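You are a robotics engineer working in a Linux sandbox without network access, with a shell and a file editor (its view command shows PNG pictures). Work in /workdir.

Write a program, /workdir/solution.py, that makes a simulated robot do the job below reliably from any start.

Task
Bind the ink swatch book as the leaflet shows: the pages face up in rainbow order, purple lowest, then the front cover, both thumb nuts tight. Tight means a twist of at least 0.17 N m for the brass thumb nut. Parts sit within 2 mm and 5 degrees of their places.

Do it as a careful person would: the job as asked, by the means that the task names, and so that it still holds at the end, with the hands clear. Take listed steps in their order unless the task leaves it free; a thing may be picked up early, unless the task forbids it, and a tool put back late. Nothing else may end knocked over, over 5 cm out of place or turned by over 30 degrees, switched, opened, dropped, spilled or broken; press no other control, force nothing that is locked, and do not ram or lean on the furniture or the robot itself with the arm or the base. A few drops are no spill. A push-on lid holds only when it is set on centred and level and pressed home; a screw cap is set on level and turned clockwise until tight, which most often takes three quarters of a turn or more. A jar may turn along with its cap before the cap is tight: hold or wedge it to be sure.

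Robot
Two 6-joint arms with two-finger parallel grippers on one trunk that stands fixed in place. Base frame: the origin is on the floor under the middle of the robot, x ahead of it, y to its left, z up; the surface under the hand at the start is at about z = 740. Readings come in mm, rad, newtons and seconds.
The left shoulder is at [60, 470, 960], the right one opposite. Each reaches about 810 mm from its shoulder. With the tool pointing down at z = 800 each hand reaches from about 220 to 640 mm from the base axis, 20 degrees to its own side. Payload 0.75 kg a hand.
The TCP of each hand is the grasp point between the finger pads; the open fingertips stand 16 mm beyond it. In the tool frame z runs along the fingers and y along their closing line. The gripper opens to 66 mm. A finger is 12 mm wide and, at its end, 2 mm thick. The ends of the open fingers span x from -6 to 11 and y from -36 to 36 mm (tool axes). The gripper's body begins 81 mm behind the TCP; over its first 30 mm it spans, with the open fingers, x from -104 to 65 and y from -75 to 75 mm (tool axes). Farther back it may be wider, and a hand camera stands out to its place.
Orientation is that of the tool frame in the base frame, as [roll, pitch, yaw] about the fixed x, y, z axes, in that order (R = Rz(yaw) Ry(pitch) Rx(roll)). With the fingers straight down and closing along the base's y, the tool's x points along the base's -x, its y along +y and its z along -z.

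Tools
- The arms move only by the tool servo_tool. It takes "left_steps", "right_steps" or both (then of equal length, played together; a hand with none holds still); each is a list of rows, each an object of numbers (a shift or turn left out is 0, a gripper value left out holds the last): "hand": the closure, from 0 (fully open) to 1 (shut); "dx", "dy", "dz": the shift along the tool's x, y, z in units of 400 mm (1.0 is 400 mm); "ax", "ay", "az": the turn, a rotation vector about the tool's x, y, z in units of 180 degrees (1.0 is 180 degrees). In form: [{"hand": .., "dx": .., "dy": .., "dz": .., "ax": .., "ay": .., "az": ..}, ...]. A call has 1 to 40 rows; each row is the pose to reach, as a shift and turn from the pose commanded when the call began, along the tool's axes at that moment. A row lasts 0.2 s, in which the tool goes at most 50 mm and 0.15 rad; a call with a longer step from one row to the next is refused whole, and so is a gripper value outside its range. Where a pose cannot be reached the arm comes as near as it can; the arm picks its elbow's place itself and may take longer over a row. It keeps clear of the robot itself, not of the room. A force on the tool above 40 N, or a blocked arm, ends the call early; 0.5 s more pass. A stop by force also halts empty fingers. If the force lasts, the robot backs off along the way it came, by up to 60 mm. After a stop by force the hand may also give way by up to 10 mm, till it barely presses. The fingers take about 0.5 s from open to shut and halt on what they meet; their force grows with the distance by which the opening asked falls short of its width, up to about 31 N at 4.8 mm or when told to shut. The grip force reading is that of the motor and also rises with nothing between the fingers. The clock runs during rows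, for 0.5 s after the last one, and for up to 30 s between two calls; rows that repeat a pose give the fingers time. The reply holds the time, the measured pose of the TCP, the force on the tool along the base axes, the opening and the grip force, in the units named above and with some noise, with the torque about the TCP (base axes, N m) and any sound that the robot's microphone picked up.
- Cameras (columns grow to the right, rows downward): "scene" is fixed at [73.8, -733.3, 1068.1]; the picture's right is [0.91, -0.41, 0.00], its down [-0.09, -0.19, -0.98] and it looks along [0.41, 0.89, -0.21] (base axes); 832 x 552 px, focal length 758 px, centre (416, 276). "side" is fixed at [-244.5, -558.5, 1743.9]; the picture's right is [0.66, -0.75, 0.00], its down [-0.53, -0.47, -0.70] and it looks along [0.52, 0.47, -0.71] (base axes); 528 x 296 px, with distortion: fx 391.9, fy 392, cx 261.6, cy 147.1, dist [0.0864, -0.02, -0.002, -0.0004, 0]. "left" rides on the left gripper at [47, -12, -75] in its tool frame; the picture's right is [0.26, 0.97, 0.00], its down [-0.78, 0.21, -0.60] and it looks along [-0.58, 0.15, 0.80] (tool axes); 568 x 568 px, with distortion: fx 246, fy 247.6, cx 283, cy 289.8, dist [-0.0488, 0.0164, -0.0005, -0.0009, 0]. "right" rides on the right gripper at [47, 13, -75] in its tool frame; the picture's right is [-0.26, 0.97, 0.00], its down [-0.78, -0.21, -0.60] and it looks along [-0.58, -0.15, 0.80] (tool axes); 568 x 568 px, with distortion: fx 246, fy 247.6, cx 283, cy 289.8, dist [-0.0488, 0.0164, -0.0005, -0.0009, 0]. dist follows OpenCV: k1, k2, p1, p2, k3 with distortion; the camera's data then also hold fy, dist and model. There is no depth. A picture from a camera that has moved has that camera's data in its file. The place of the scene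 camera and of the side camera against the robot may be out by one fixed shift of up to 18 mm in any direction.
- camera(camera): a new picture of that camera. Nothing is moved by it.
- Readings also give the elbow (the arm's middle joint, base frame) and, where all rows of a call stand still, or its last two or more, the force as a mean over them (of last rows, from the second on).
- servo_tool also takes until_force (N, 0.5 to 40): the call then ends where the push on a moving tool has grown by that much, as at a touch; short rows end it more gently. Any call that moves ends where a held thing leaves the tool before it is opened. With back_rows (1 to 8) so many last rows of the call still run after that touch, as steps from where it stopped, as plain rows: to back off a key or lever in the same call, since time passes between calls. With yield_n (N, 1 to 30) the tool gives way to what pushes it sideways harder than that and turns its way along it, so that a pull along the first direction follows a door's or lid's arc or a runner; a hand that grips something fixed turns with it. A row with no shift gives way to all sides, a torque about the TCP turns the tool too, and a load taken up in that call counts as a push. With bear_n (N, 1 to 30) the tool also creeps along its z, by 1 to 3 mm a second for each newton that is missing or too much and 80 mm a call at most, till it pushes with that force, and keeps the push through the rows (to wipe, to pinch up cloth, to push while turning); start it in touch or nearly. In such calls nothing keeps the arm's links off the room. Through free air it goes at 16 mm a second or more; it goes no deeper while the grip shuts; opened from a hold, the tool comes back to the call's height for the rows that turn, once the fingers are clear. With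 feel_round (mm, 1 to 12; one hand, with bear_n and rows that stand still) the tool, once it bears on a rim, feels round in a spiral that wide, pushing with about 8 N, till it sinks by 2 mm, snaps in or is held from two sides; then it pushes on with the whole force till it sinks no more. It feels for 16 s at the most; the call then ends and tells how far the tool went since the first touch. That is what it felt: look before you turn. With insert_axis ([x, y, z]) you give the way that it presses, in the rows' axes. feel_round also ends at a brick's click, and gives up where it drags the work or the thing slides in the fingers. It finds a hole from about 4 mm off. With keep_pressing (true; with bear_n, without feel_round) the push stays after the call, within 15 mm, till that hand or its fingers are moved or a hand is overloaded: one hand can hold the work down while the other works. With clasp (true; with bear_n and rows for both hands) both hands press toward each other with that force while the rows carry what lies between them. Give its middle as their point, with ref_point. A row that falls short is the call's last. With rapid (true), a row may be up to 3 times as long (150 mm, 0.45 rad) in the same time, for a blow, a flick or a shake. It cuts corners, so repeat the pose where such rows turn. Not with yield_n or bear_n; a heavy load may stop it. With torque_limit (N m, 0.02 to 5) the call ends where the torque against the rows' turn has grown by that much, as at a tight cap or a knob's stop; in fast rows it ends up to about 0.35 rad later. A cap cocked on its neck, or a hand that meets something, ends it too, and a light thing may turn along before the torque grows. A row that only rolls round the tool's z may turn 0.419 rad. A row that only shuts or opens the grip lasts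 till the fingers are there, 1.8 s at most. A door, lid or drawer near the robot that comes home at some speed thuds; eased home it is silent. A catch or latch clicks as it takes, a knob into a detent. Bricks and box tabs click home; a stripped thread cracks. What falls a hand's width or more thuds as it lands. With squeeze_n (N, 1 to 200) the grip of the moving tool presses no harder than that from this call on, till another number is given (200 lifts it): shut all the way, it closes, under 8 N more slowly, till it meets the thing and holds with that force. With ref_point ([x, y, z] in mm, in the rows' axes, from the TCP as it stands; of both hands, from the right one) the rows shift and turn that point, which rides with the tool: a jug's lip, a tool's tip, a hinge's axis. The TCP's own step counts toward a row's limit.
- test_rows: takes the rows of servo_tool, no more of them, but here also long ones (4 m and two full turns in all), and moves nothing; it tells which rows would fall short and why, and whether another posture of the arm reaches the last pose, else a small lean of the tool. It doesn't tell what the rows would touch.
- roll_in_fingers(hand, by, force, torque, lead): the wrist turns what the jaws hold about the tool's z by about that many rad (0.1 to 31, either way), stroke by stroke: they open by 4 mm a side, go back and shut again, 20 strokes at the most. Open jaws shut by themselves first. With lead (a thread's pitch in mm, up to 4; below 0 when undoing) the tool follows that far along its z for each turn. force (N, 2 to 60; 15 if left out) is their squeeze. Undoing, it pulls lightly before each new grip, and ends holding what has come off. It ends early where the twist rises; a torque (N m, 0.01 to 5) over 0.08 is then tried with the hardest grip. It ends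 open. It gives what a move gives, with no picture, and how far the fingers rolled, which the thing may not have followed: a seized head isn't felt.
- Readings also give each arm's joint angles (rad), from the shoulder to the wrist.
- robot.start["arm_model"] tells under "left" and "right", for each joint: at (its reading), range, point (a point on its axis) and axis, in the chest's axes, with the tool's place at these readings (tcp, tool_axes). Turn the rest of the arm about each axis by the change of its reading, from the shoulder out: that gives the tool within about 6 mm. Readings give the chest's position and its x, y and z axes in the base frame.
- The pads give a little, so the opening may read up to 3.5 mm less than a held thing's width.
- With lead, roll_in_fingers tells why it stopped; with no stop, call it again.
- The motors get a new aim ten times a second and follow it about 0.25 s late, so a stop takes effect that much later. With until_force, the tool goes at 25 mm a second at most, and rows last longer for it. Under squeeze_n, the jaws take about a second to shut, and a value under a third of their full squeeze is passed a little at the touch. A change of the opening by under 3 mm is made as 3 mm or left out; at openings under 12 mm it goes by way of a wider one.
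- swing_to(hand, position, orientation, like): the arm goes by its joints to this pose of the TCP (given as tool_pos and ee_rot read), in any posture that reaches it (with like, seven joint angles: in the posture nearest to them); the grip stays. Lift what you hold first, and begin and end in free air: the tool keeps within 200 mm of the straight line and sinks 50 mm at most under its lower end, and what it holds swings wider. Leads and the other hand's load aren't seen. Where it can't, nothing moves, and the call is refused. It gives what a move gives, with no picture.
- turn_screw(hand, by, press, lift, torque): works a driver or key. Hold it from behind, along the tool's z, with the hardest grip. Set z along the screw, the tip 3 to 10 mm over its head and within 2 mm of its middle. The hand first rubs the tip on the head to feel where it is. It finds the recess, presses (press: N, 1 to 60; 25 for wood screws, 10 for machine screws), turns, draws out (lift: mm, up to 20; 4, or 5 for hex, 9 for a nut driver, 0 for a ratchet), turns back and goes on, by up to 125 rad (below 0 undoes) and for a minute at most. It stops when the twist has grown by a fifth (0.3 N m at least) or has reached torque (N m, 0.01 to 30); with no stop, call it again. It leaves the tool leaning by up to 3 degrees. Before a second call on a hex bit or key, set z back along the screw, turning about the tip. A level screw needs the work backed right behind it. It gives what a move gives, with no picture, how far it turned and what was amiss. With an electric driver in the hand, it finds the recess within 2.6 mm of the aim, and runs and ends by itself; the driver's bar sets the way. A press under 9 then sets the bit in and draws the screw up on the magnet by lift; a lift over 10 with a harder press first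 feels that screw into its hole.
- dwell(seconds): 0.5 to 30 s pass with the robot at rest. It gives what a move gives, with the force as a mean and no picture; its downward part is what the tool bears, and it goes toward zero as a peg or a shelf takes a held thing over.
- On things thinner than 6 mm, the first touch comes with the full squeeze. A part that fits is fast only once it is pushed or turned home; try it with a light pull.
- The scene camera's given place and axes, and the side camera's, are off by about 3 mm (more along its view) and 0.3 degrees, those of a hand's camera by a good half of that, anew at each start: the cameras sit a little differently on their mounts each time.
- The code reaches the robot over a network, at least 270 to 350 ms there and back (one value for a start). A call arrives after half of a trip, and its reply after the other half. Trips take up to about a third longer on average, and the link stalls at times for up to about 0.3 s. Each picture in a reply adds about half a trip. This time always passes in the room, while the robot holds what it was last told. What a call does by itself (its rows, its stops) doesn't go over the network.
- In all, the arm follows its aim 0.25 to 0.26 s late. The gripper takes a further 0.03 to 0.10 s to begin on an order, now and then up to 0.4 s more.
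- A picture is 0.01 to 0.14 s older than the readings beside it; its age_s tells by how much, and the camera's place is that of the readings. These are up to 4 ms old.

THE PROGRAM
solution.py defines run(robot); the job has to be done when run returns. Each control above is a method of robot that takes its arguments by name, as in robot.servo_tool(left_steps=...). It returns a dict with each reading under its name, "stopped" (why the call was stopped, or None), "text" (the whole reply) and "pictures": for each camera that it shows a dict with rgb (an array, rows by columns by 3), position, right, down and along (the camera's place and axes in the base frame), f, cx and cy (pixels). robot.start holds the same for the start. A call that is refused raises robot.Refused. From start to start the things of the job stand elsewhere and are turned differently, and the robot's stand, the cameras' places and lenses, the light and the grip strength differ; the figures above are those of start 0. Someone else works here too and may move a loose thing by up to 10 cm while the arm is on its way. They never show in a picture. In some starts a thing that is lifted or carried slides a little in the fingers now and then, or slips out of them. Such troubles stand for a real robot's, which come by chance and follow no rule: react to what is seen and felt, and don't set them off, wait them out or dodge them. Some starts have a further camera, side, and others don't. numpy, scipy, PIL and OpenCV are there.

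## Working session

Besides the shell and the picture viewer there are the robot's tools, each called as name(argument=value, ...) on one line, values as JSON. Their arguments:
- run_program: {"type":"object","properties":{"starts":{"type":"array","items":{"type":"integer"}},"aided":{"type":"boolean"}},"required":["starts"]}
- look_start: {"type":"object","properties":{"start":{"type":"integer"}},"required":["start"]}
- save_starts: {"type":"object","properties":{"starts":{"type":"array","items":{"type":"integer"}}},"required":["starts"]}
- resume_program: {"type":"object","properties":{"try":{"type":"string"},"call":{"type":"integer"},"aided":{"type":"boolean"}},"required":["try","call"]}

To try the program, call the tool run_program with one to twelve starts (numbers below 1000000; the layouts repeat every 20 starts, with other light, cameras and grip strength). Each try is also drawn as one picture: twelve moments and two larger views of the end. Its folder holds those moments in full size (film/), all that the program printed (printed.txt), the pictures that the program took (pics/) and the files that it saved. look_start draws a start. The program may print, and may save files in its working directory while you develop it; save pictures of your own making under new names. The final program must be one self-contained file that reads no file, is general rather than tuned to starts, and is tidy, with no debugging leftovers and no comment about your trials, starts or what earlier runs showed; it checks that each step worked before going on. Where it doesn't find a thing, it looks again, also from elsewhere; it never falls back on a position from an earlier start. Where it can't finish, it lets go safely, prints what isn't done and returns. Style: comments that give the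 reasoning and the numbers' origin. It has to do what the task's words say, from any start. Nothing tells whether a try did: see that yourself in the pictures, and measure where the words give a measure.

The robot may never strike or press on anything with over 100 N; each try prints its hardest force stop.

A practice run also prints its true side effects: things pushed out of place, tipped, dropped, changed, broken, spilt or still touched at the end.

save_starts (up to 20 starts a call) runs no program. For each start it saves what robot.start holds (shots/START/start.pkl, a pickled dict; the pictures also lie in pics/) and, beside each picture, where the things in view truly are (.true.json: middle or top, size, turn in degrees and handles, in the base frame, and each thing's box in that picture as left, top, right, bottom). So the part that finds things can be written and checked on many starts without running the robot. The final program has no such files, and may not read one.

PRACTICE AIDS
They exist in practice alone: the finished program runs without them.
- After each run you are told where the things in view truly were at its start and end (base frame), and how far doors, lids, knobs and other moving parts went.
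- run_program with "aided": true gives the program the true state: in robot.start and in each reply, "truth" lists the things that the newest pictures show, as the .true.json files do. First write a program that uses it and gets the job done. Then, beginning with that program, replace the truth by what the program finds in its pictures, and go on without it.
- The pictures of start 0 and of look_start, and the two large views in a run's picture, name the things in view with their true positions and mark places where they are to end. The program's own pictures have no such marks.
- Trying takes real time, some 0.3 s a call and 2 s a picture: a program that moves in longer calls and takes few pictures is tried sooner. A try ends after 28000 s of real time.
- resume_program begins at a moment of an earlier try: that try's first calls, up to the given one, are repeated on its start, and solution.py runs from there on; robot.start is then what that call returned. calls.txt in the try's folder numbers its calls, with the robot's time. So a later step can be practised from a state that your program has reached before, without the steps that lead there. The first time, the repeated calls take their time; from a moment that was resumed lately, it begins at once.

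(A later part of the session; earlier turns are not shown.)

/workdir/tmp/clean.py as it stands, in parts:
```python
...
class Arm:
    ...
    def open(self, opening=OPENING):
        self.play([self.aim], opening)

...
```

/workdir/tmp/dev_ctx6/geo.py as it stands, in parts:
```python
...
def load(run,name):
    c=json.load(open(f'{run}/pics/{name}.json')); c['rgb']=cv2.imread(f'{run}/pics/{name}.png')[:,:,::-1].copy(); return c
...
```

```bash
cd /workdir && for r in 022_start111 023_start113; do echo == $r; grep -v "picture\|CHECKPOINT" runs/$r/dbg.txt | cut -c1-200 | head -75; done; python3 - <<'E'
import pickle
for n,name,k,r in pickle.load(open('/workdir/runs/022_start111/log.pkl','rb'))[8:40]:
    print(n,name,r.get('left_tool_pos'),r.get('left_ft_force'))
E
```

```text
== 022_start111
[   0.0] BIND cover [489.7  240.68 762.39] yaw 0.4 tilt [  0.64 -17.55] book [421.6  236.08 766.9 ] yaw 0.4 tilt [0. 0.]
[   0.0]   no plan [489.7  240.68 762.39] yaw 0.4 tilt [  0.64 -17.55]
[ 808.7]     saw cover(0.80,[-0.7  0.1  0.8]) | marks 26
[ 808.7]   no plan [490.03 240.35 761.98] yaw 0.3 tilt [ -0.2  -18.07]
[ 808.7] SHOVE cover [490.03 240.35 761.98] yaw 0.3 tilt [ -0.2  -18.07]
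[ 816.0]   shut went [ 0.43 -1.48 -0.7  -0.04 -0.17  0.06] #431 F [-2.3, 1.6, 1.5] M [-0.02, -0.09, 0.03] w 0.0 g 15.6
[ 818.4]   approach left [493.07 160.2  792.35] x 1 miss [ 0.05  0.64 -1.24  0.06 -0.13 -0.07] lag [-2.59 11.78  5.91 -2.46 -4.03 -3.68] #432 F [-0.3, 0.1, 1.2] M [0.04, 0.06, 0.04] w 0.0 g 15.3
[ 824.5]   approach left [493.07 160.2  777.35] x 2 miss [ 1.1  -0.52  0.91 -0.07 -0.05  0.08] lag [ -1.06   8.65  11.82  -1.52 -10.69  -2.68] #434 F [-0.5, -0.4, 1.1] M [0.02, 0.09, 0.03] w 0.0 g 15.
[ 826.1]   lower 5.9 went [-0.04  0.32 -6.69  0.01 -0.01 -0.09] #435 F [0.5, -0.3, 1.1] M [0.03, 0.06, 0.02] w 0.0 g 14.9
[ 826.1]   glide [-0.31 78.75  0.  ]
[ 845.6]   glide went [-0.85 78.97  0.01 -0.13 -0.22  0.09] #454 F [4.0, -2.3, -0.7] M [0.05, 0.09, 0.03] w 0.0 g 15.3
[ 849.1]   open went [ 0.99 -0.1   1.8  -0.06 -0.1  -0.01] #456 F [2.7, -1.1, -1.1] M [0.02, 0.05, 0.02] w 66.1 g 0.1
[ 849.1] BIND cover False book [421.6  236.08 766.89] yaw 0.4 tilt [0. 0.]
[ 852.0]     saw cover(0.94,[-0.3 -0.1  0.2]) red(0.90,[ 0.2  0.  -0.2]) | marks 27
[ 852.0]   plan left [ 1. 20.  0.  0.] relay [334.8   45.46 764.47] yaw 0.5 tilt [0. 0.]
[ 859.2]   approach left [487.94 326.69 787.67] x 1 miss [-1.33 -1.6   0.25 -0.29 -0.1  -0.45] lag [-2.81 11.61  6.94 -5.11 -6.33  3.21] #461 F [0.4, -0.3, 1.1] M [0.0, 0.04, -0.01] w 66.1 g 0.1
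[ 860.5]     saw cover(0.90,[-0.7 -0.1  1.3]) | marks 27
[ 867.3]   approach left [487.83 326.38 772.19] x 2 miss [-0.68  0.74 -0.45  0.21  0.17 -0.01] lag [ -2.33  14.12  -7.78 -10.06   0.47   1.99] #465 F [-2.7, -0.1, 0.9] M [0.03, 0.08, 0.03] w 66.1 g 0.
[ 868.7]   lower 4.6 went [ 0.55 -0.15 -3.78 -0.05 -0.12  0.01] #466 F [-3.1, 0.9, 0.8] M [0.01, 0.08, 0.01] w 66.1 g 0.1
[ 871.1]   shut went [ 1.09  0.02  0.09  0.11 -0.12 -0.12] #467 F [-3.6, 1.1, 2.9] M [-0.07, 0.02, 0.01] w 42.6 g 10.5
[ 874.5]     saw  | marks 27
[ 874.5]   held [492.64 310.22 809.53] yaw -0.4 tilt [  0.06 -24.58] slip [ 0.65  0.03  0.91  0.02 -7.4  -0.15]
[ 881.8]   approach left [335.76  61.91 788.97] x 1 miss [ 1.58  2.29 -1.01  0.8  -0.59  0.15] lag [-2.88 14.41 -9.03  5.66  1.03 -8.84] #472 F [-1.7, 3.1, 0.9] M [0.06, 0.07, -0.03] w 42.6 g 10.3
[ 885.4]   approach left [335.76  61.91 785.66] x 1 miss [ 1.12  0.22 -0.9  -0.11  0.25  0.18] lag [-1.5  12.68 -7.31  4.07  0.22 -8.09] #473 F [-2.7, 3.9, 1.2] M [0.02, 0.07, 0.01] w 42.6 g 9.8
[ 886.8]   lower 4.1 went [ 0.84 -0.49 -2.9  -0.23 -0.18 -0.04] #474 F [-1.5, 1.8, 0.3] M [0.0, 0.06, -0.03] w 42.6 g 10.8
[ 888.0]   open went [-0.2   0.19 -0.9   0.11  0.11 -0.06] #475 F [-2.5, 3.8, 0.4] M [0.01, 0.04, 0.02] w 65.5 g 0.0
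[ 891.4]     saw cover(0.97,[-0.   0.   0.1]) | marks 28
[ 891.4] BIND cover [336.74  45.14 763.26] yaw 0.7 tilt [0. 0.] book [421.55 236.09 766.86] yaw 0.4 tilt [0. 0.]
[ 891.4]   plan left [1. 0. 0. 0.] relay False
[ 891.4]   rehearse
[ 896.6]     saw red(0.94,[ 0.1 -0.2  0.2]) book(1.00,[ 0.2 -0.1 -0.1]) | marks 28
[ 901.4]     saw red(0.95,[0.  0.  0.2]) book(1.00,[0.1 0.1 0. ]) | marks 28
[ 907.7]     saw red(0.95,[ 0.2 -0.3  0.2]) book(0.98,[ 0.5 -0.1  0. ]) | marks 28
[ 913.5]   approach left [336.78  41.82 796.78] x 1 miss [ 2.56 -2.57  2.38 -0.08 -0.27 -0.14] lag [-1.28  7.78 11.17  7.77 -9.68 -7.16] #489 F [0.2, 0.2, 0.9] M [0.02, 0.06, 0.01] w 65.5 g 0.0
[ 914.8]     saw cover(0.87,[ 0.1 -0.1  0.3]) | marks 28
[ 918.1]   approach left [336.85  41.62 780.54] x 1 miss [ 0.5  -0.22  1.03 -0.14  0.04  0.18] lag [-0.87  8.25 11.44  7.1  -9.89 -7.36] #492 F [0.5, -0.3, 0.9] M [0.07, 0.06, 0.0] w 65.5 g 0.0
[ 919.8]   lower 6.0 went [ 0.17  0.51 -6.79  0.12 -0.01 -0.09] #493 F [0.7, -0.4, 1.2] M [0.03, 0.06, 0.04] w 65.5 g 0.0
[ 922.0]   shut went [-0.07  0.52 -2.1  -0.11 -0.12  0.01] #494 F [-1.4, 0.3, 5.9] M [-0.06, -0.03, -0.03] w 47.3 g 10.1
[ 925.4]     saw  | marks 28
[ 925.4]   held [338.19  45.3  811.02] yaw 0.4 tilt [ 0.05 -0.31] slip [ 0.21 -0.9   3.07  0.01 -0.17 -0.11]
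[ 932.2]   approach left [421.43 233.64 825.47] x 1 miss [-1.02 -1.82  1.21 -0.44 -0.04 -0.16] lag [-2.38 11.6   9.21  1.53 -7.41 -3.52] #499 F [0.2, -1.0, 0.8] M [0.05, 0.03, -0.02] w 47.3 g 9.7
[ 933.5]     saw  | marks 28
[ 933.5]   held [420.4  234.45 817.98] yaw 0.3 tilt [-0.49 -0.23] slip [ 0.01  0.05  0.04 -0.05 -0.18  0.  ]
[ 941.3]   approach left [421.44 233.59 814.93] x 2 miss [-0.52 -0.2   0.4  -0.34 -0.07  0.05] lag [-1.87 13.34  7.28 -2.54 -5.79 -1.78] #503 F [0.7, 0.0, 1.0] M [0.02, 0.1, 0.01] w 47.3 g 10.2
[ 943.1]   lower 10.1 went [  0.44  -0.01 -10.26  -0.09  -0.07   0.04] #504 F [0.0, 0.1, 0.8] M [0.01, 0.06, 0.02] w 47.3 g 10.1
[ 944.4]     saw  | marks 28
[ 944.4]   held [421.22 236.05 796.18] yaw 0.5 tilt [-0.4  0.3] slip [ 0.01  0.02 -0.09 -0.08  0.39  0.01]
[ 946.3]   lower 2.4 went [ 0.03  0.12 -2.29  0.01 -0.    0.01] #507 F [0.2, -0.3, 1.0] M [0.06, 0.02, 0.01] w 47.3 g 10.4
[ 947.5]   open went [-0.23  1.31 -1.12  0.29 -0.    0.06] #508 F [-0.3, -0.4, 0.7] M [0.04, 0.0, 0.0] w 66.1 g 0.0
[ 950.9]     saw cover(0.90,[ 0.  -0.   0.1]) | marks 29
[ 950.9] BIND cover [421.18 236.74 788.18] yaw 0.4 tilt [0. 0.] book [421.61 236.09 767.05] yaw 0.4 tilt [0. 0.]
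[ 950.9] TRUTH {'name': 'front cover', 'centre': [420.0, 236.0, 785.0], 'yaw': -90.0, 'tilt': 0, 'foot_top_z': [784.0, 787.0]}
[ 950.9] left [-0.97 -0.4   0.44  1.82  0.08  0.85] [ 0.28 -0.3  -0.6 ] [ 0.04 -0.27  0.01 -0.17  0.09 -0.  ]
[ 950.9] right [-0.07 -0.45 -0.04  1.07 -0.87 -0.22] [-0.28  0.3   0.42] [ 0.05 -0.02  0.04 -0.01 -0.   -0.  ]
[ 950.9] rests {'cover': [513.4, 236.6, 765.3], 'blue': [508.0, 426.9, 765.2], 'orange': [512.2, 46.8, 765.1], 'red': [420.1, 427.0, 764.8], 'yellow': [332.1, 425.5, 764.5], 'green': [334.8, 45.6, 764
[ 950.9] real 212.83782696723938 calls 86
== 023_start113
[   0.0] BIND purple False book [416.59 133.76 766.6 ] yaw -1.1 tilt [0. 0.]
[ 166.0]     saw cover(0.87,[-1.6 -2.   5.1]) orange(0.95,[ 0.1  0.2 -1.1]) | marks 6
[ 174.1]     saw cover(0.79,[-0.2 -0.1  0.8]) | marks 6
[ 178.2]     saw red(0.87,[ 0.1 -0.  -0.1]) yellow(0.96,[ 0.   0.2 -1.2]) cover(0.85,[-3.   3.6  4.5]) | marks 7
[ 183.0]     saw orange(0.99,[-2.2 -0.2  2.9]) | marks 7
[ 187.4]     saw purple(0.91,[-0.   0.  -1.6]) orange(0.90,[-0.2  0.2  0.2]) | marks 9
[ 187.4]   no plan [412.61 136.19 783.1 ] yaw 3.1 tilt [ -1.08 -34.07]
[ 192.3]     saw purple(0.95,[-1.3 -0.2  1.4]) | marks 10
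[ 192.3]   no plan [412.63 136.9  782.8 ] yaw 3.6 tilt [ -1.23 -37.22]
[ 192.3] SHOVE purple [412.63 136.9  782.8 ] yaw 3.6 tilt [ -1.23 -37.22]
[ 201.2]   shut went [-0.5  -0.4  -0.3  -0.   -0.   -0.17] #95 F [-1.4, 1.7, -0.1] M [0.09, 0.01, 0.0] w 0.0 g 10.4
[ 203.6]   approach left [415.08  55.43 816.22] x 1 miss [ 1.62 -2.42  7.44 -0.6  -0.41  0.28] lag [-0.06  8.81  9.22 -1.53 -5.39 -4.57] #96 F [-0.7, -1.5, 1.3] M [0.05, 0.1, 0.03] w 0.0 g 10.1
[ 206.0]   approach left [415.08  55.43 801.22] x 1 miss [-0.2   0.43  0.52 -0.07 -0.34 -0.15] lag [-0.39 10.72  6.05 -0.36 -2.68 -4.53] #97 F [1.1, -1.2, 1.9] M [0.07, 0.1, 0.01] w 0.0 g 10.5
[ 207.4]   lower 5.5 went [-0.78  1.33 -8.    0.42  0.32  0.02] #98 F [-2.8, 2.9, 1.3] M [-0.06, -0.02, 0.0] w 0.0 g 10.6
[ 207.4]   glide [-1.84 78.73  0.  ]
[ 226.4]   glide went [-0.21 77.28  1.7  -0.18 -0.16  0.12] #117 F [4.1, -3.2, -1.7] M [0.04, 0.08, 0.01] w 0.0 g 10.4
[ 229.8]   open went [ 0.6  -0.3   1.3  -0.12 -0.17 -0.06] #119 F [0.1, -0.5, -1.3] M [-0.01, 0.0, 0.01] w 66.0 g 0.1
[ 229.8] BIND purple False book [420.22 133.12 764.26] yaw 0.2 tilt [0. 0.]
[ 233.9]     saw purple(0.98,[-0. -0.  0.]) orange(0.99,[ 0.6 -0.4  1.8]) | marks 11
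[ 233.9]   plan left [ 1. -4. 15.  0.] relay [417.67 -44.96 762.59] yaw 0.0 tilt [0. 0.]
[ 240.8]   approach left [408.01 135.72 802.61] x 1 miss [-0.22 -0.52  0.72 -0.15 -0.22 -0.46] lag [-0.61 11.4   5.5  -1.03 -1.95 -1.67] #124 F [0.6, -1.1, 1.7] M [0.04, 0.07, -0.03] w 66.0 g 0.0
[ 242.1]     saw purple(0.89,[0. 0. 0.]) | marks 11
[ 245.1]   approach left [409.89 135.96 786.5 ] x 1 miss [ 0.11 -0.05  0.73  0.29 -0.06 -0.12] lag [-1.14 11.53  6.54  1.6  -3.49 -3.65] #127 F [0.6, -0.6, 1.1] M [0.08, 0.09, -0.04] w 66.0 g 0.1
[ 246.5]   lower 5.7 went [ 0.35 -0.04 -4.73  0.01 -0.12  0.1 ] #128 F [0.1, -0.9, 2.7] M [0.05, 0.03, 0.0] w 66.0 g 0.1
[ 248.9]   shut went [ 0.54  0.22 -0.38 -0.29 -0.12 -0.25] #129 F [-0.9, -0.3, 9.2] M [0.12, -0.06, -0.04] w 47.4 g 10.8
[ 252.2]     saw cover(0.95,[ 1.  0. -1.]) | marks 11
[ 252.2]   held [410.35 139.11 810.87] yaw -0.6 tilt [0.46 1.3 ] slip [ 0.21 -0.74 -2.1   0.16  1.2  -1.06]
[ 258.0]   approach left [417.19 -47.28 798.74] x 1 miss [-0.18  1.27 -2.97  0.58  0.29 -0.21] lag [ -0.74   4.94  14.47   3.02 -12.1   -2.46] #134 F [-0.7, 0.7, 0.9] M [0.04, 0.1, -0.02] w 47.4 g 10.
[ 260.4]   approach left [417.19 -47.28 783.74] x 1 miss [ 0.66 -0.74  0.52 -0.09 -0.26  0.28] lag [ -1.14   4.99  14.87   4.49 -10.75  -4.88] #135 F [1.0, -0.5, 2.1] M [0.06, 0.1, 0.04] w 47.4 g 10.9
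[ 261.8]   lower 5.5 went [-0.17  0.22 -5.91  0.12 -0.    0.01] #136 F [0.2, -0.8, 0.5] M [0.11, 0.06, -0.02] w 47.4 g 10.9
[ 263.0]   open went [-0.71  1.39 -3.7   0.4   0.38 -0.05] #137 F [0.2, -0.6, 0.5] M [0.09, 0.07, -0.04] w 66.0 g 0.1
[ 266.3]     saw purple(0.91,[0.  0.  0.2]) | marks 12
[ 266.3] BIND purple [418.44 -44.87 764.06] yaw 0.5 tilt [0. 0.] book [420.81 134.24 766.22] yaw -0.3 tilt [0. 0.]
[ 266.3]   plan left [ 1.  8. 15.  0.] relay False
[ 266.3]   rehearse
[ 272.4]     saw orange(0.78,[ 1.  -1.4 -1.3]) book(0.77,[-0.1 -0.1  0.1]) | marks 13
[ 277.2]     saw red(0.95,[ 0.4 -1.9  1.2]) cover(0.91,[-0.3 -0.2  0.8]) book(0.66,[-0.3 -0.1 -0.2]) | marks 13
[ 283.5]     saw purple(0.96,[-1.3  1.3 -0.3]) cover(0.86,[-4.9  1.2  6.5]) book(0.77,[ 0.4  0.2 -0.2]) | marks 14
[ 289.1]   approach left [418.69 -36.9  800.14] x 1 miss [ 0.6  -0.48  0.23 -0.   -0.12 -0.08] lag [ -1.19   4.15  16.78   5.01 -11.44  -4.74] #151 F [0.7, -0.7, 1.4] M [0.06, 0.06, -0.02] w 66.0 g 0.
[ 290.4]     saw purple(0.93,[ 0.1 -0.  -0.2]) | marks 14
[ 293.4]   approach left [419.05 -37.03 783.48] x 1 miss [ 0.51  0.5  -0.31  0.1  -0.06 -0.08] lag [ -0.98   3.89  17.07   5.52 -11.74  -4.25] #154 F [1.3, -0.5, 1.3] M [0.07, 0.07, 0.01] w 66.0 g 0.0
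[ 294.8]   lower 4.7 went [ 0.05  0.38 -4.5   0.   -0.    0.01] #155 F [0.6, -1.0, 0.6] M [0.08, 0.05, 0.0] w 66.0 g 0.0
[ 297.0]   shut went [-0.48  1.68 -3.62  0.29  0.04 -0.23] #156 F [-4.2, 4.6, 0.8] M [-0.11, -0.07, 0.03] w 47.4 g 10.9
[ 300.3]     saw  | marks 14
[ 300.3]   held [420.53 -42.38 809.81] yaw 0.6 tilt [ 0.96 -0.22] slip [ 0.23 -2.1   3.73 -0.37 -0.1   0.01]
[ 308.2]   approach left [421.87 143.63 827.08] x 1 miss [-1.25  0.37  1.61 -0.22  0.11  0.07] lag [ -0.63   7.03  14.12   2.85 -11.86  -3.03] #161 F [0.4, -1.6, 0.8] M [0.1, 0.05, -0.04] w 47.4 g 10.
[ 309.5]     saw cover(0.97,[-5.7  1.7  6.9]) | marks 15
[ 309.5]   held [420.54 133.16 818.93] yaw -0.2 tilt [-0.13  0.27] slip [ 0.01  0.05 -0.09  0.07  0.12  0.01]
[ 313.9]   approach left [421.71 143.6  816.75] x 1 miss [-0.22  0.34  0.41 -0.3  -0.3  -0.03] lag [-0.41  8.57 11.45  1.51 -8.77 -1.12] #164 F [-0.9, -0.4, 1.2] M [0.04, 0.07, -0.07] w 47.4 g 10.9
[ 315.7]   lower 10.3 went [-0.25  0.11 -9.92  0.02 -0.01  0.14] #165 F [1.1, -0.9, 1.2] M [0.04, 0.09, -0.03] w 47.4 g 10.9
[ 317.0]     saw  | marks 15
[ 317.0]   held [421.24 133.22 797.56] yaw -0.3 tilt [-0.27 -0.03] slip [-0.02  0.03  0.04  0.01  0.17 -0.05]
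[ 320.2]   lower 21.9 went [  0.5    0.23 -20.74   0.09  -0.14   0.09] #168 F [0.3, 0.2, 2.6] M [0.08, 0.04, -0.03] w 47.4 g 10.9
[ 321.4]   open went [-0.59 -0.42 -1.    0.06  0.16 -0.1 ] #169 F [0.3, 0.6, 1.1] M [0.07, 0.1, -0.02] w 66.0 g 0.1
[ 324.7]     saw purple(0.90,[0.  0.1 0.2]) | marks 16
[ 324.7] BIND purple [422.9  132.66 771.4 ] yaw -0.8 tilt [0. 0.] book [422.18 132.65 767.97] yaw -0.4 tilt [0. 0.]
[ 324.7] TRUTH {'name': 'purple swatch page', 'centre': [417.0, 135.0, 767.0], 'yaw': -90.0, 'tilt': 0, 'foot_top_z': [766.0, 769.0]}
[ 324.7] left [-0.48 -0.43 -0.05  1.49 -0.04  1.26] [-0.14 -0.53 -1.27] [-0.03 -0.11 -0.01 -0.09  0.1  -0.  ]
[ 324.7] right [ 1.18  0.14 -0.36 -3.26  0.07 -1.74] [0.14 0.53 0.98] [-0.06 -0.06 -0.01  0.01  0.04 -0.01]
[ 324.7] rests {'green': [331.8, -55.9, 766.2], 'purple': [419.3, -46.0, 765.8], 'cover': [513.8, 131.9, 766.2], 'yellow': [335.2, 323.3, 766.0], 'orange': [511.0, -55.3, 766.1], 'red': [423.1, 321.9,
[ 324.7] real 185.79260730743408 calls 100
435 servo_tool [492.2, 156.4, 768.9] [0.5, -0.3, 1.1]
436 servo_tool [490.6, 159.3, 765.4] [1.5, -3.0, 4.6]
437 servo_tool [490.8, 160.8, 765.2] [4.2, -4.8, 2.2]
438 servo_tool [490.2, 169.3, 765.5] [3.1, -4.1, 1.4]
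439 servo_tool [491.5, 173.7, 765.5] [2.1, -3.3, -0.3]
440 servo_tool [491.6, 181.8, 765.4] [4.1, -3.1, -0.2]
441 servo_tool [492.0, 182.8, 765.5] [3.6, -2.6, -2.7]
442 servo_tool [492.3, 185.8, 769.1] [4.1, -2.2, -1.1]
443 servo_tool [492.6, 189.5, 770.3] [3.9, -3.3, -1.3]
444 servo_tool [493.1, 192.0, 770.3] [4.3, -3.5, -0.5]
445 servo_tool [492.0, 197.6, 769.7] [3.8, -3.3, -0.2]
446 servo_tool [492.9, 200.8, 769.6] [2.4, -2.7, -0.3]
447 servo_tool [492.3, 207.1, 768.2] [3.3, -3.2, -0.5]
448 servo_tool [492.6, 211.0, 768.5] [3.2, -3.2, -0.1]
449 servo_tool [492.8, 215.4, 768.4] [3.6, -3.8, -0.5]
450 servo_tool [492.8, 217.7, 768.6] [1.8, -1.8, -0.1]
451 servo_tool [492.2, 223.5, 769.7] [3.4, -2.9, -0.7]
452 servo_tool [492.5, 225.1, 769.7] [3.4, -3.7, 0.1]
453 servo_tool [492.9, 232.4, 769.2] [3.2, -2.2, -0.3]
454 servo_tool [492.2, 235.4, 769.0] [4.0, -2.3, -0.7]
455 servo_tool [492.6, 236.6, 829.5] [0.6, 0.6, -1.2]
456 servo_tool [493.6, 236.5, 831.3] [2.7, -1.1, -1.1]
457 servo_tool [487.7, 240.2, 865.5] [-1.0, -0.5, -2.1]
458 dwell [487.9, 239.9, 866.1] [0.3, -0.5, -1.2]
459 camera None None
460 servo_tool [489.8, 320.2, 816.2] [0.7, -0.7, 1.3]
461 servo_tool [486.7, 321.9, 785.6] [0.4, -0.3, 1.1]
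462 dwell [486.5, 322.1, 785.3] [-2.0, -0.5, 1.4]
463 camera None None
464 servo_tool [483.9, 323.6, 767.7] [-1.0, 0.8, 0.7]
465 servo_tool [487.0, 323.8, 769.3] [-2.7, -0.1, 0.9]
466 servo_tool [487.5, 323.6, 765.5] [-3.1, 0.9, 0.8]
```

```bash
cd /workdir && for r in 024_start104 025_start119; do echo == $r; grep -v "picture\|CHECKPOINT\|approach\|open\|shut" runs/$r/dbg.txt | cut -c1-170 | head -75; done
```

```text
== 024_start104
[   0.0] BIND purple [492.8   51.5  748.84] yaw -0.6 tilt [-14.52  -8.24] book [471.59 188.27 766.34] yaw -0.3 tilt [0. 0.]
[   0.0]   no plan [492.8   51.5  748.84] yaw -0.6 tilt [-14.52  -8.24]
[  88.8]     saw orange(0.95,[-0.2  0.1  1.1]) purple(1.00,[ 0.1  1.4 -0.5]) | marks 11
[  88.8]   plan left [ 1. 12. 15.  0.] relay [473.99  -2.07 763.98] yaw -0.0 tilt [0. 0.]
[  88.8] BIND purple [487.54  51.21 762.53] yaw -0.2 tilt [-8.15  0.06] book [472.19 188.54 766.11] yaw -0.2 tilt [0. 0.]
[  88.8]   plan left [ 1. 12. 15.  0.] relay [473.99  -2.07 763.98] yaw -0.0 tilt [0. 0.]
[  98.4]     saw purple(0.96,[-0.8  1.2 -0.6]) | marks 11
[ 106.6]   lower 4.7 went [-0.4   0.7  -5.58  0.22  0.22  0.14] #48 F [-3.7, 3.1, 1.6] M [0.06, 0.11, -0.07] w 65.8 g 0.1
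[ 112.7]     saw  | marks 11
[ 112.7]   held [490.23  52.33 805.9 ] yaw -0.5 tilt [-7.89  0.66] slip [ 0.13  0.83  0.93  0.19  0.14 -0.26]
[ 122.9]   lower 4.2 went [-0.1 -0.2 -2.8 -0.   0.  -0. ] #56 F [-1.4, 1.4, 1.6] M [0.07, 0.07, -0.05] w 47.2 g 9.9
[ 127.6]     saw purple(0.97,[0.  0.  0.1]) | marks 12
[ 127.6] BIND purple [475.02  -1.79 764.15] yaw -0.4 tilt [0. 0.] book [472.65 188.66 766.28] yaw -0.5 tilt [0. 0.]
[ 127.6]   plan left [ 1. 12. 15.  0.] relay False
[ 127.6]   rehearse
[ 134.0]     saw book(0.84,[-0.3 -0.2  0.1]) | marks 12
[ 139.1]     saw book(0.72,[-0.3 -0.3 -0. ]) | marks 12
[ 145.7]     saw purple(0.96,[-1.   1.  -0.3]) orange(1.00,[-0.8  1.   0.9]) book(0.85,[ 0.1  0.1 -0.3]) | marks 12
[ 152.7]     saw purple(0.96,[ 0.  -0.2  0. ]) | marks 12
[ 164.6]   lower 5.2 went [-0.18  1.19 -5.5   0.22  0.18  0.07] #77 F [0.4, 0.5, 1.4] M [0.11, 0.07, -0.04] w 66.1 g 0.2
[ 170.5]     saw  | marks 12
[ 170.5]   held [475.28  -0.75 805.69] yaw 0.5 tilt [1.07 0.44] slip [ 0.25 -2.16  3.36 -0.34 -0.38  0.19]
[ 180.2]     saw cover(0.99,[-4.   1.3  4.7]) orange(1.00,[-2.4  5.3  3.1]) | marks 13
[ 180.2]   held [471.25 185.53 818.79] yaw -0.4 tilt [-0.19  0.34] slip [-0.01  0.07 -0.1   0.09  0.1  -0.03]
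[ 205.0]   lower 9.6 went [ 0.16  0.06 -8.73 -0.   -0.11  0.03] #92 F [0.8, -0.6, 1.6] M [0.07, 0.12, -0.04] w 47.2 g 9.9
[ 206.3]     saw orange(0.95,[-2.8  6.6  3.1]) | marks 13
[ 206.3]   held [474.67 186.23 799.53] yaw -0.1 tilt [-0.14  0.05] slip [-0.01  0.02  0.03 -0.    0.14 -0.04]
[ 210.0]   lower 24.2 went [  0.36  -0.45 -22.9   -0.07  -0.22  -0.06] #95 F [0.5, -0.4, 3.8] M [0.08, 0.19, -0.05] w 47.2 g 9.9
[ 215.3]     saw purple(0.92,[0.  0.  0.1]) orange(0.99,[-0.5 -0.2  0.2]) | marks 14
[ 215.3] BIND purple [473.83 185.44 771.97] yaw 0.0 tilt [0. 0.] book [474.76 185.73 769.45] yaw -0.2 tilt [0. 0.]
[ 215.3] TRUTH {'name': 'purple swatch page', 'centre': [465.0, 185.0, 767.0], 'yaw': -90.0, 'tilt': 0, 'foot_top_z': [766.0, 769.0]}
[ 215.3] left [-0.33  0.1  -0.73 -0.14  0.64 -2.29] [ 0.2  -0.46 -0.92] [-0.01 -0.2   0.03 -0.11  0.24  0.01]
[ 215.3] right [-0.51 -0.48 -0.11  1.45 -0.61  4.42] [-0.2   0.46  0.55] [ 0.05 -0.02  0.   -0.   -0.    0.02]
[ 215.3] rests {'green': [385.4, -2.9, 767.1], 'cover': [566.7, 185.4, 767.2], 'red': [474.6, 374.3, 767.1], 'purple': [475.4, -4.0, 767.0], 'blue': [561.4, 375.7, 767.1]
[ 215.3] real 152.36643266677856 calls 63
== 025_start119
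[   0.0] BIND green False book [471.82  33.91 767.01] yaw 0.0 tilt [0. 0.]
[ 420.2]     saw green(0.91,[ 4.8  4.  -7.7]) cover(0.99,[-1.7 -0.2  1.5]) | marks 17
[ 420.2]   plan left [ 1. 44. 27.  0.] relay [559.77 224.19 765.06] yaw 0.0 tilt [0. 0.]
[ 434.3]     saw orange(1.00,[-0.8  0.5  1.3]) cover(0.91,[-1.3 -0.4  1.7]) green(0.97,[-0.2  0.6  0.6]) | marks 18
[ 439.3]   lower 6.1 went [-0.19  0.81 -7.68  0.14  0.24  0.02] #199 F [-0.7, 0.2, 1.0] M [0.05, 0.07, 0.0] w 66.0 g 0.1
[ 445.2]     saw orange(1.00,[-0.8  0.8  0.8]) | marks 18
[ 445.2]   held [455.26 -28.96 818.95] yaw 8.5 tilt [19.18  0.37] slip [ 0.48  0.54  6.23 -0.95  0.17  0.01]
[ 456.7]   lower 4.4 went [-0.49  0.21 -5.22  0.01  0.31  0.06] #207 F [-3.3, 1.6, 1.9] M [0.03, 0.09, -0.05] w 47.7 g 9.8
[ 461.4]     saw green(0.96,[0. 0. 0.]) cover(0.84,[ 0.   1.7 -1. ]) | marks 19
[ 461.4] BIND green [557.54 223.6  764.51] yaw -0.4 tilt [0. 0.] book [471.58  34.01 767.22] yaw 0.0 tilt [0. 0.]
[ 461.4]   plan left [ 1. 12.  6.  0.] relay False
[ 461.4]   rehearse
[ 468.0]     saw blue(0.94,[0.  0.7 0.2]) orange(0.99,[-0.5  0.7  0.7]) book(0.78,[0.4 0.1 0.2]) | marks 19
[ 472.9]     saw cover(0.97,[-0.1 -0.1  0.4]) blue(0.93,[-0.   0.4  0.2]) book(0.79,[ 0.6 -0.1  0.1]) | marks 19
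[ 479.0]     saw blue(0.84,[-0.   0.3  0.1]) orange(0.99,[ 0.  -0.2  0.6]) book(0.71,[0.3 0.2 0.1]) | marks 19
[ 486.1]     saw cover(0.86,[ 0.2  0.4 -0.2]) green(0.97,[ 0.  -0.   0.2]) | marks 19
[ 494.7]   lower 7.1 went [ -1.37   0.9  -10.7    0.24   0.58  -0.51] #227 F [-2.8, 2.0, 1.0] M [0.01, 0.1, -0.01] w 65.7 g 0.1
[ 500.8]     saw cover(0.90,[ 0.1  0.4 -0.5]) | marks 19
[ 500.8]   held [556.46 228.77 808.99] yaw 0.3 tilt [0.93 0.42] slip [ 0.37 -1.09  4.   -0.09 -0.71  0.71]
[ 509.3]     saw orange(1.00,[-0.1 -0.   0.9]) | marks 19
[ 509.3]   held [475.1   35.49 818.46] yaw 0.2 tilt [ 0.24 -0.75] slip [-0.01 -0.06 -0.12  0.03 -0.19 -0.02]
[ 534.1]   lower 9.9 went [  0.39  -0.23 -10.01  -0.1   -0.13   0.12] #242 F [0.7, -1.1, 1.1] M [0.06, 0.08, -0.01] w 47.4 g 10.0
[ 535.4]     saw orange(1.00,[-0.6  1.4  2.4]) | marks 19
[ 535.4]   held [472.43  34.33 796.6 ] yaw 0.2 tilt [0.07 0.08] slip [-0.    0.06  0.06  0.1   0.06 -0.04]
[ 539.5]   lower 13.3 went [ -0.23   0.51 -13.93  -0.08  -0.19   0.18] #246 F [1.3, -1.5, 1.2] M [0.07, 0.09, 0.0] w 47.4 g 9.9
[ 544.2]     saw green(0.91,[0. 0. 0.]) orange(1.00,[-0.1 -0.2 -0.2]) | marks 20
[ 544.2] BIND green [472.3   34.62 775.77] yaw 0.1 tilt [0. 0.] book [471.99  34.02 767.25] yaw 0.1 tilt [0. 0.]
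[ 544.2] TRUTH {'name': 'green swatch page', 'centre': [467.0, 36.0, 773.0], 'yaw': -90.0, 'tilt': 0, 'foot_top_z': [772.0, 775.0]}
[ 544.2] left [-1.54 -0.08  0.    4.39  0.22 -1.41] [-0.07  1.06 -1.82] [ 0.1  -0.54 -0.02 -0.21 -0.16  0.01]
[ 544.2] right [-0.23 -0.05 -0.17  0.63 -0.13 -1.56] [ 0.07 -1.06  1.61] [-0.15 -0.06  0.   -0.09  0.09 -0.01]
[ 544.2] rests {'cover': [564.1, 34.2, 765.3], 'red': [472.1, 223.8, 765.1], 'blue': [559.6, 224.1, 765.3], 'purple': [473.0, -143.1, 764.9], 'green': [384.1, -155.5, 765
[ 544.2] real 145.21955966949463 calls 62
```

```bash
cd /workdir && ls && wc -l dev/*.py && cat build.sh && cat dev/x7.py
```

```text
__pycache__
build.sh
dev
pics
runs
shots
solution.py
start0
tmp
   541 dev/a_vision.py
   336 dev/b_arm.py
   605 dev/c_job.py
   184 dev/core.py
    46 dev/det.py
    22 dev/e1.py
    16 dev/e2.py
    21 dev/e3.py
    36 dev/e4.py
    40 dev/e5.py
    29 dev/geo.py
    22 dev/kin.py
    39 dev/lib0.py
    28 dev/truthfit.py
    95 dev/vis.py
     5 dev/x1.py
    30 dev/x2.py
    27 dev/x3.py
    26 dev/x4.py
    49 dev/x5.py
    13 dev/x6.py
    16 dev/x7.py
    19 dev/xp.py
    95 dev/z_debug.py
  2340 total
#!/bin/bash
cd /workdir
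cat dev/a_vision.py dev/b_arm.py dev/c_job.py > tmp/clean.py
if [ "$1" = final ]; then cp tmp/clean.py solution.py; else cat tmp/clean.py dev/z_debug.py $1 > solution.py; fi
python3 -m py_compile solution.py && wc -l solution.py
CASES = [('019_start111', 426, 426, 'cover'), ('019_start101', 342, 342, 'orange'), ('019_start104', 37, 37, 'purple'),
         ('019_start119', 168, 189, 'green'), ('019_start113', 4, 73, 'purple'), ('019_start118', 618, 618, 'nut')]
def _run(robot):
    for run_, n0, n1, what in CASES:
        r = {n: r for n, _, _, r in pickle.load(open(f'/workdir/runs/{run_}/log.pkl', 'rb'))}[n1]
        if norm(np.subtract(r['left_tool_pos'], robot.start['left_tool_pos'])) + norm(np.subtract(r['right_tool_pos'], robot.start['right_tool_pos'])) < 3: break
    else: raise SystemExit('no case')
    j = restore(robot, run_, n0); advance(j, robot, run_, n0, n1); j.briefed.clear()
    if n1 != n0: j.map.forget(what)
    if what == 'nut':
        def screw(arm, hole): raise StopIteration
        j.screw = screw
        try: j.persist(j.fasten, HOLES[1])
        except StopIteration: pass
    else: j.persist(j.bind, what)
    print('done'); truth(robot, what)
```

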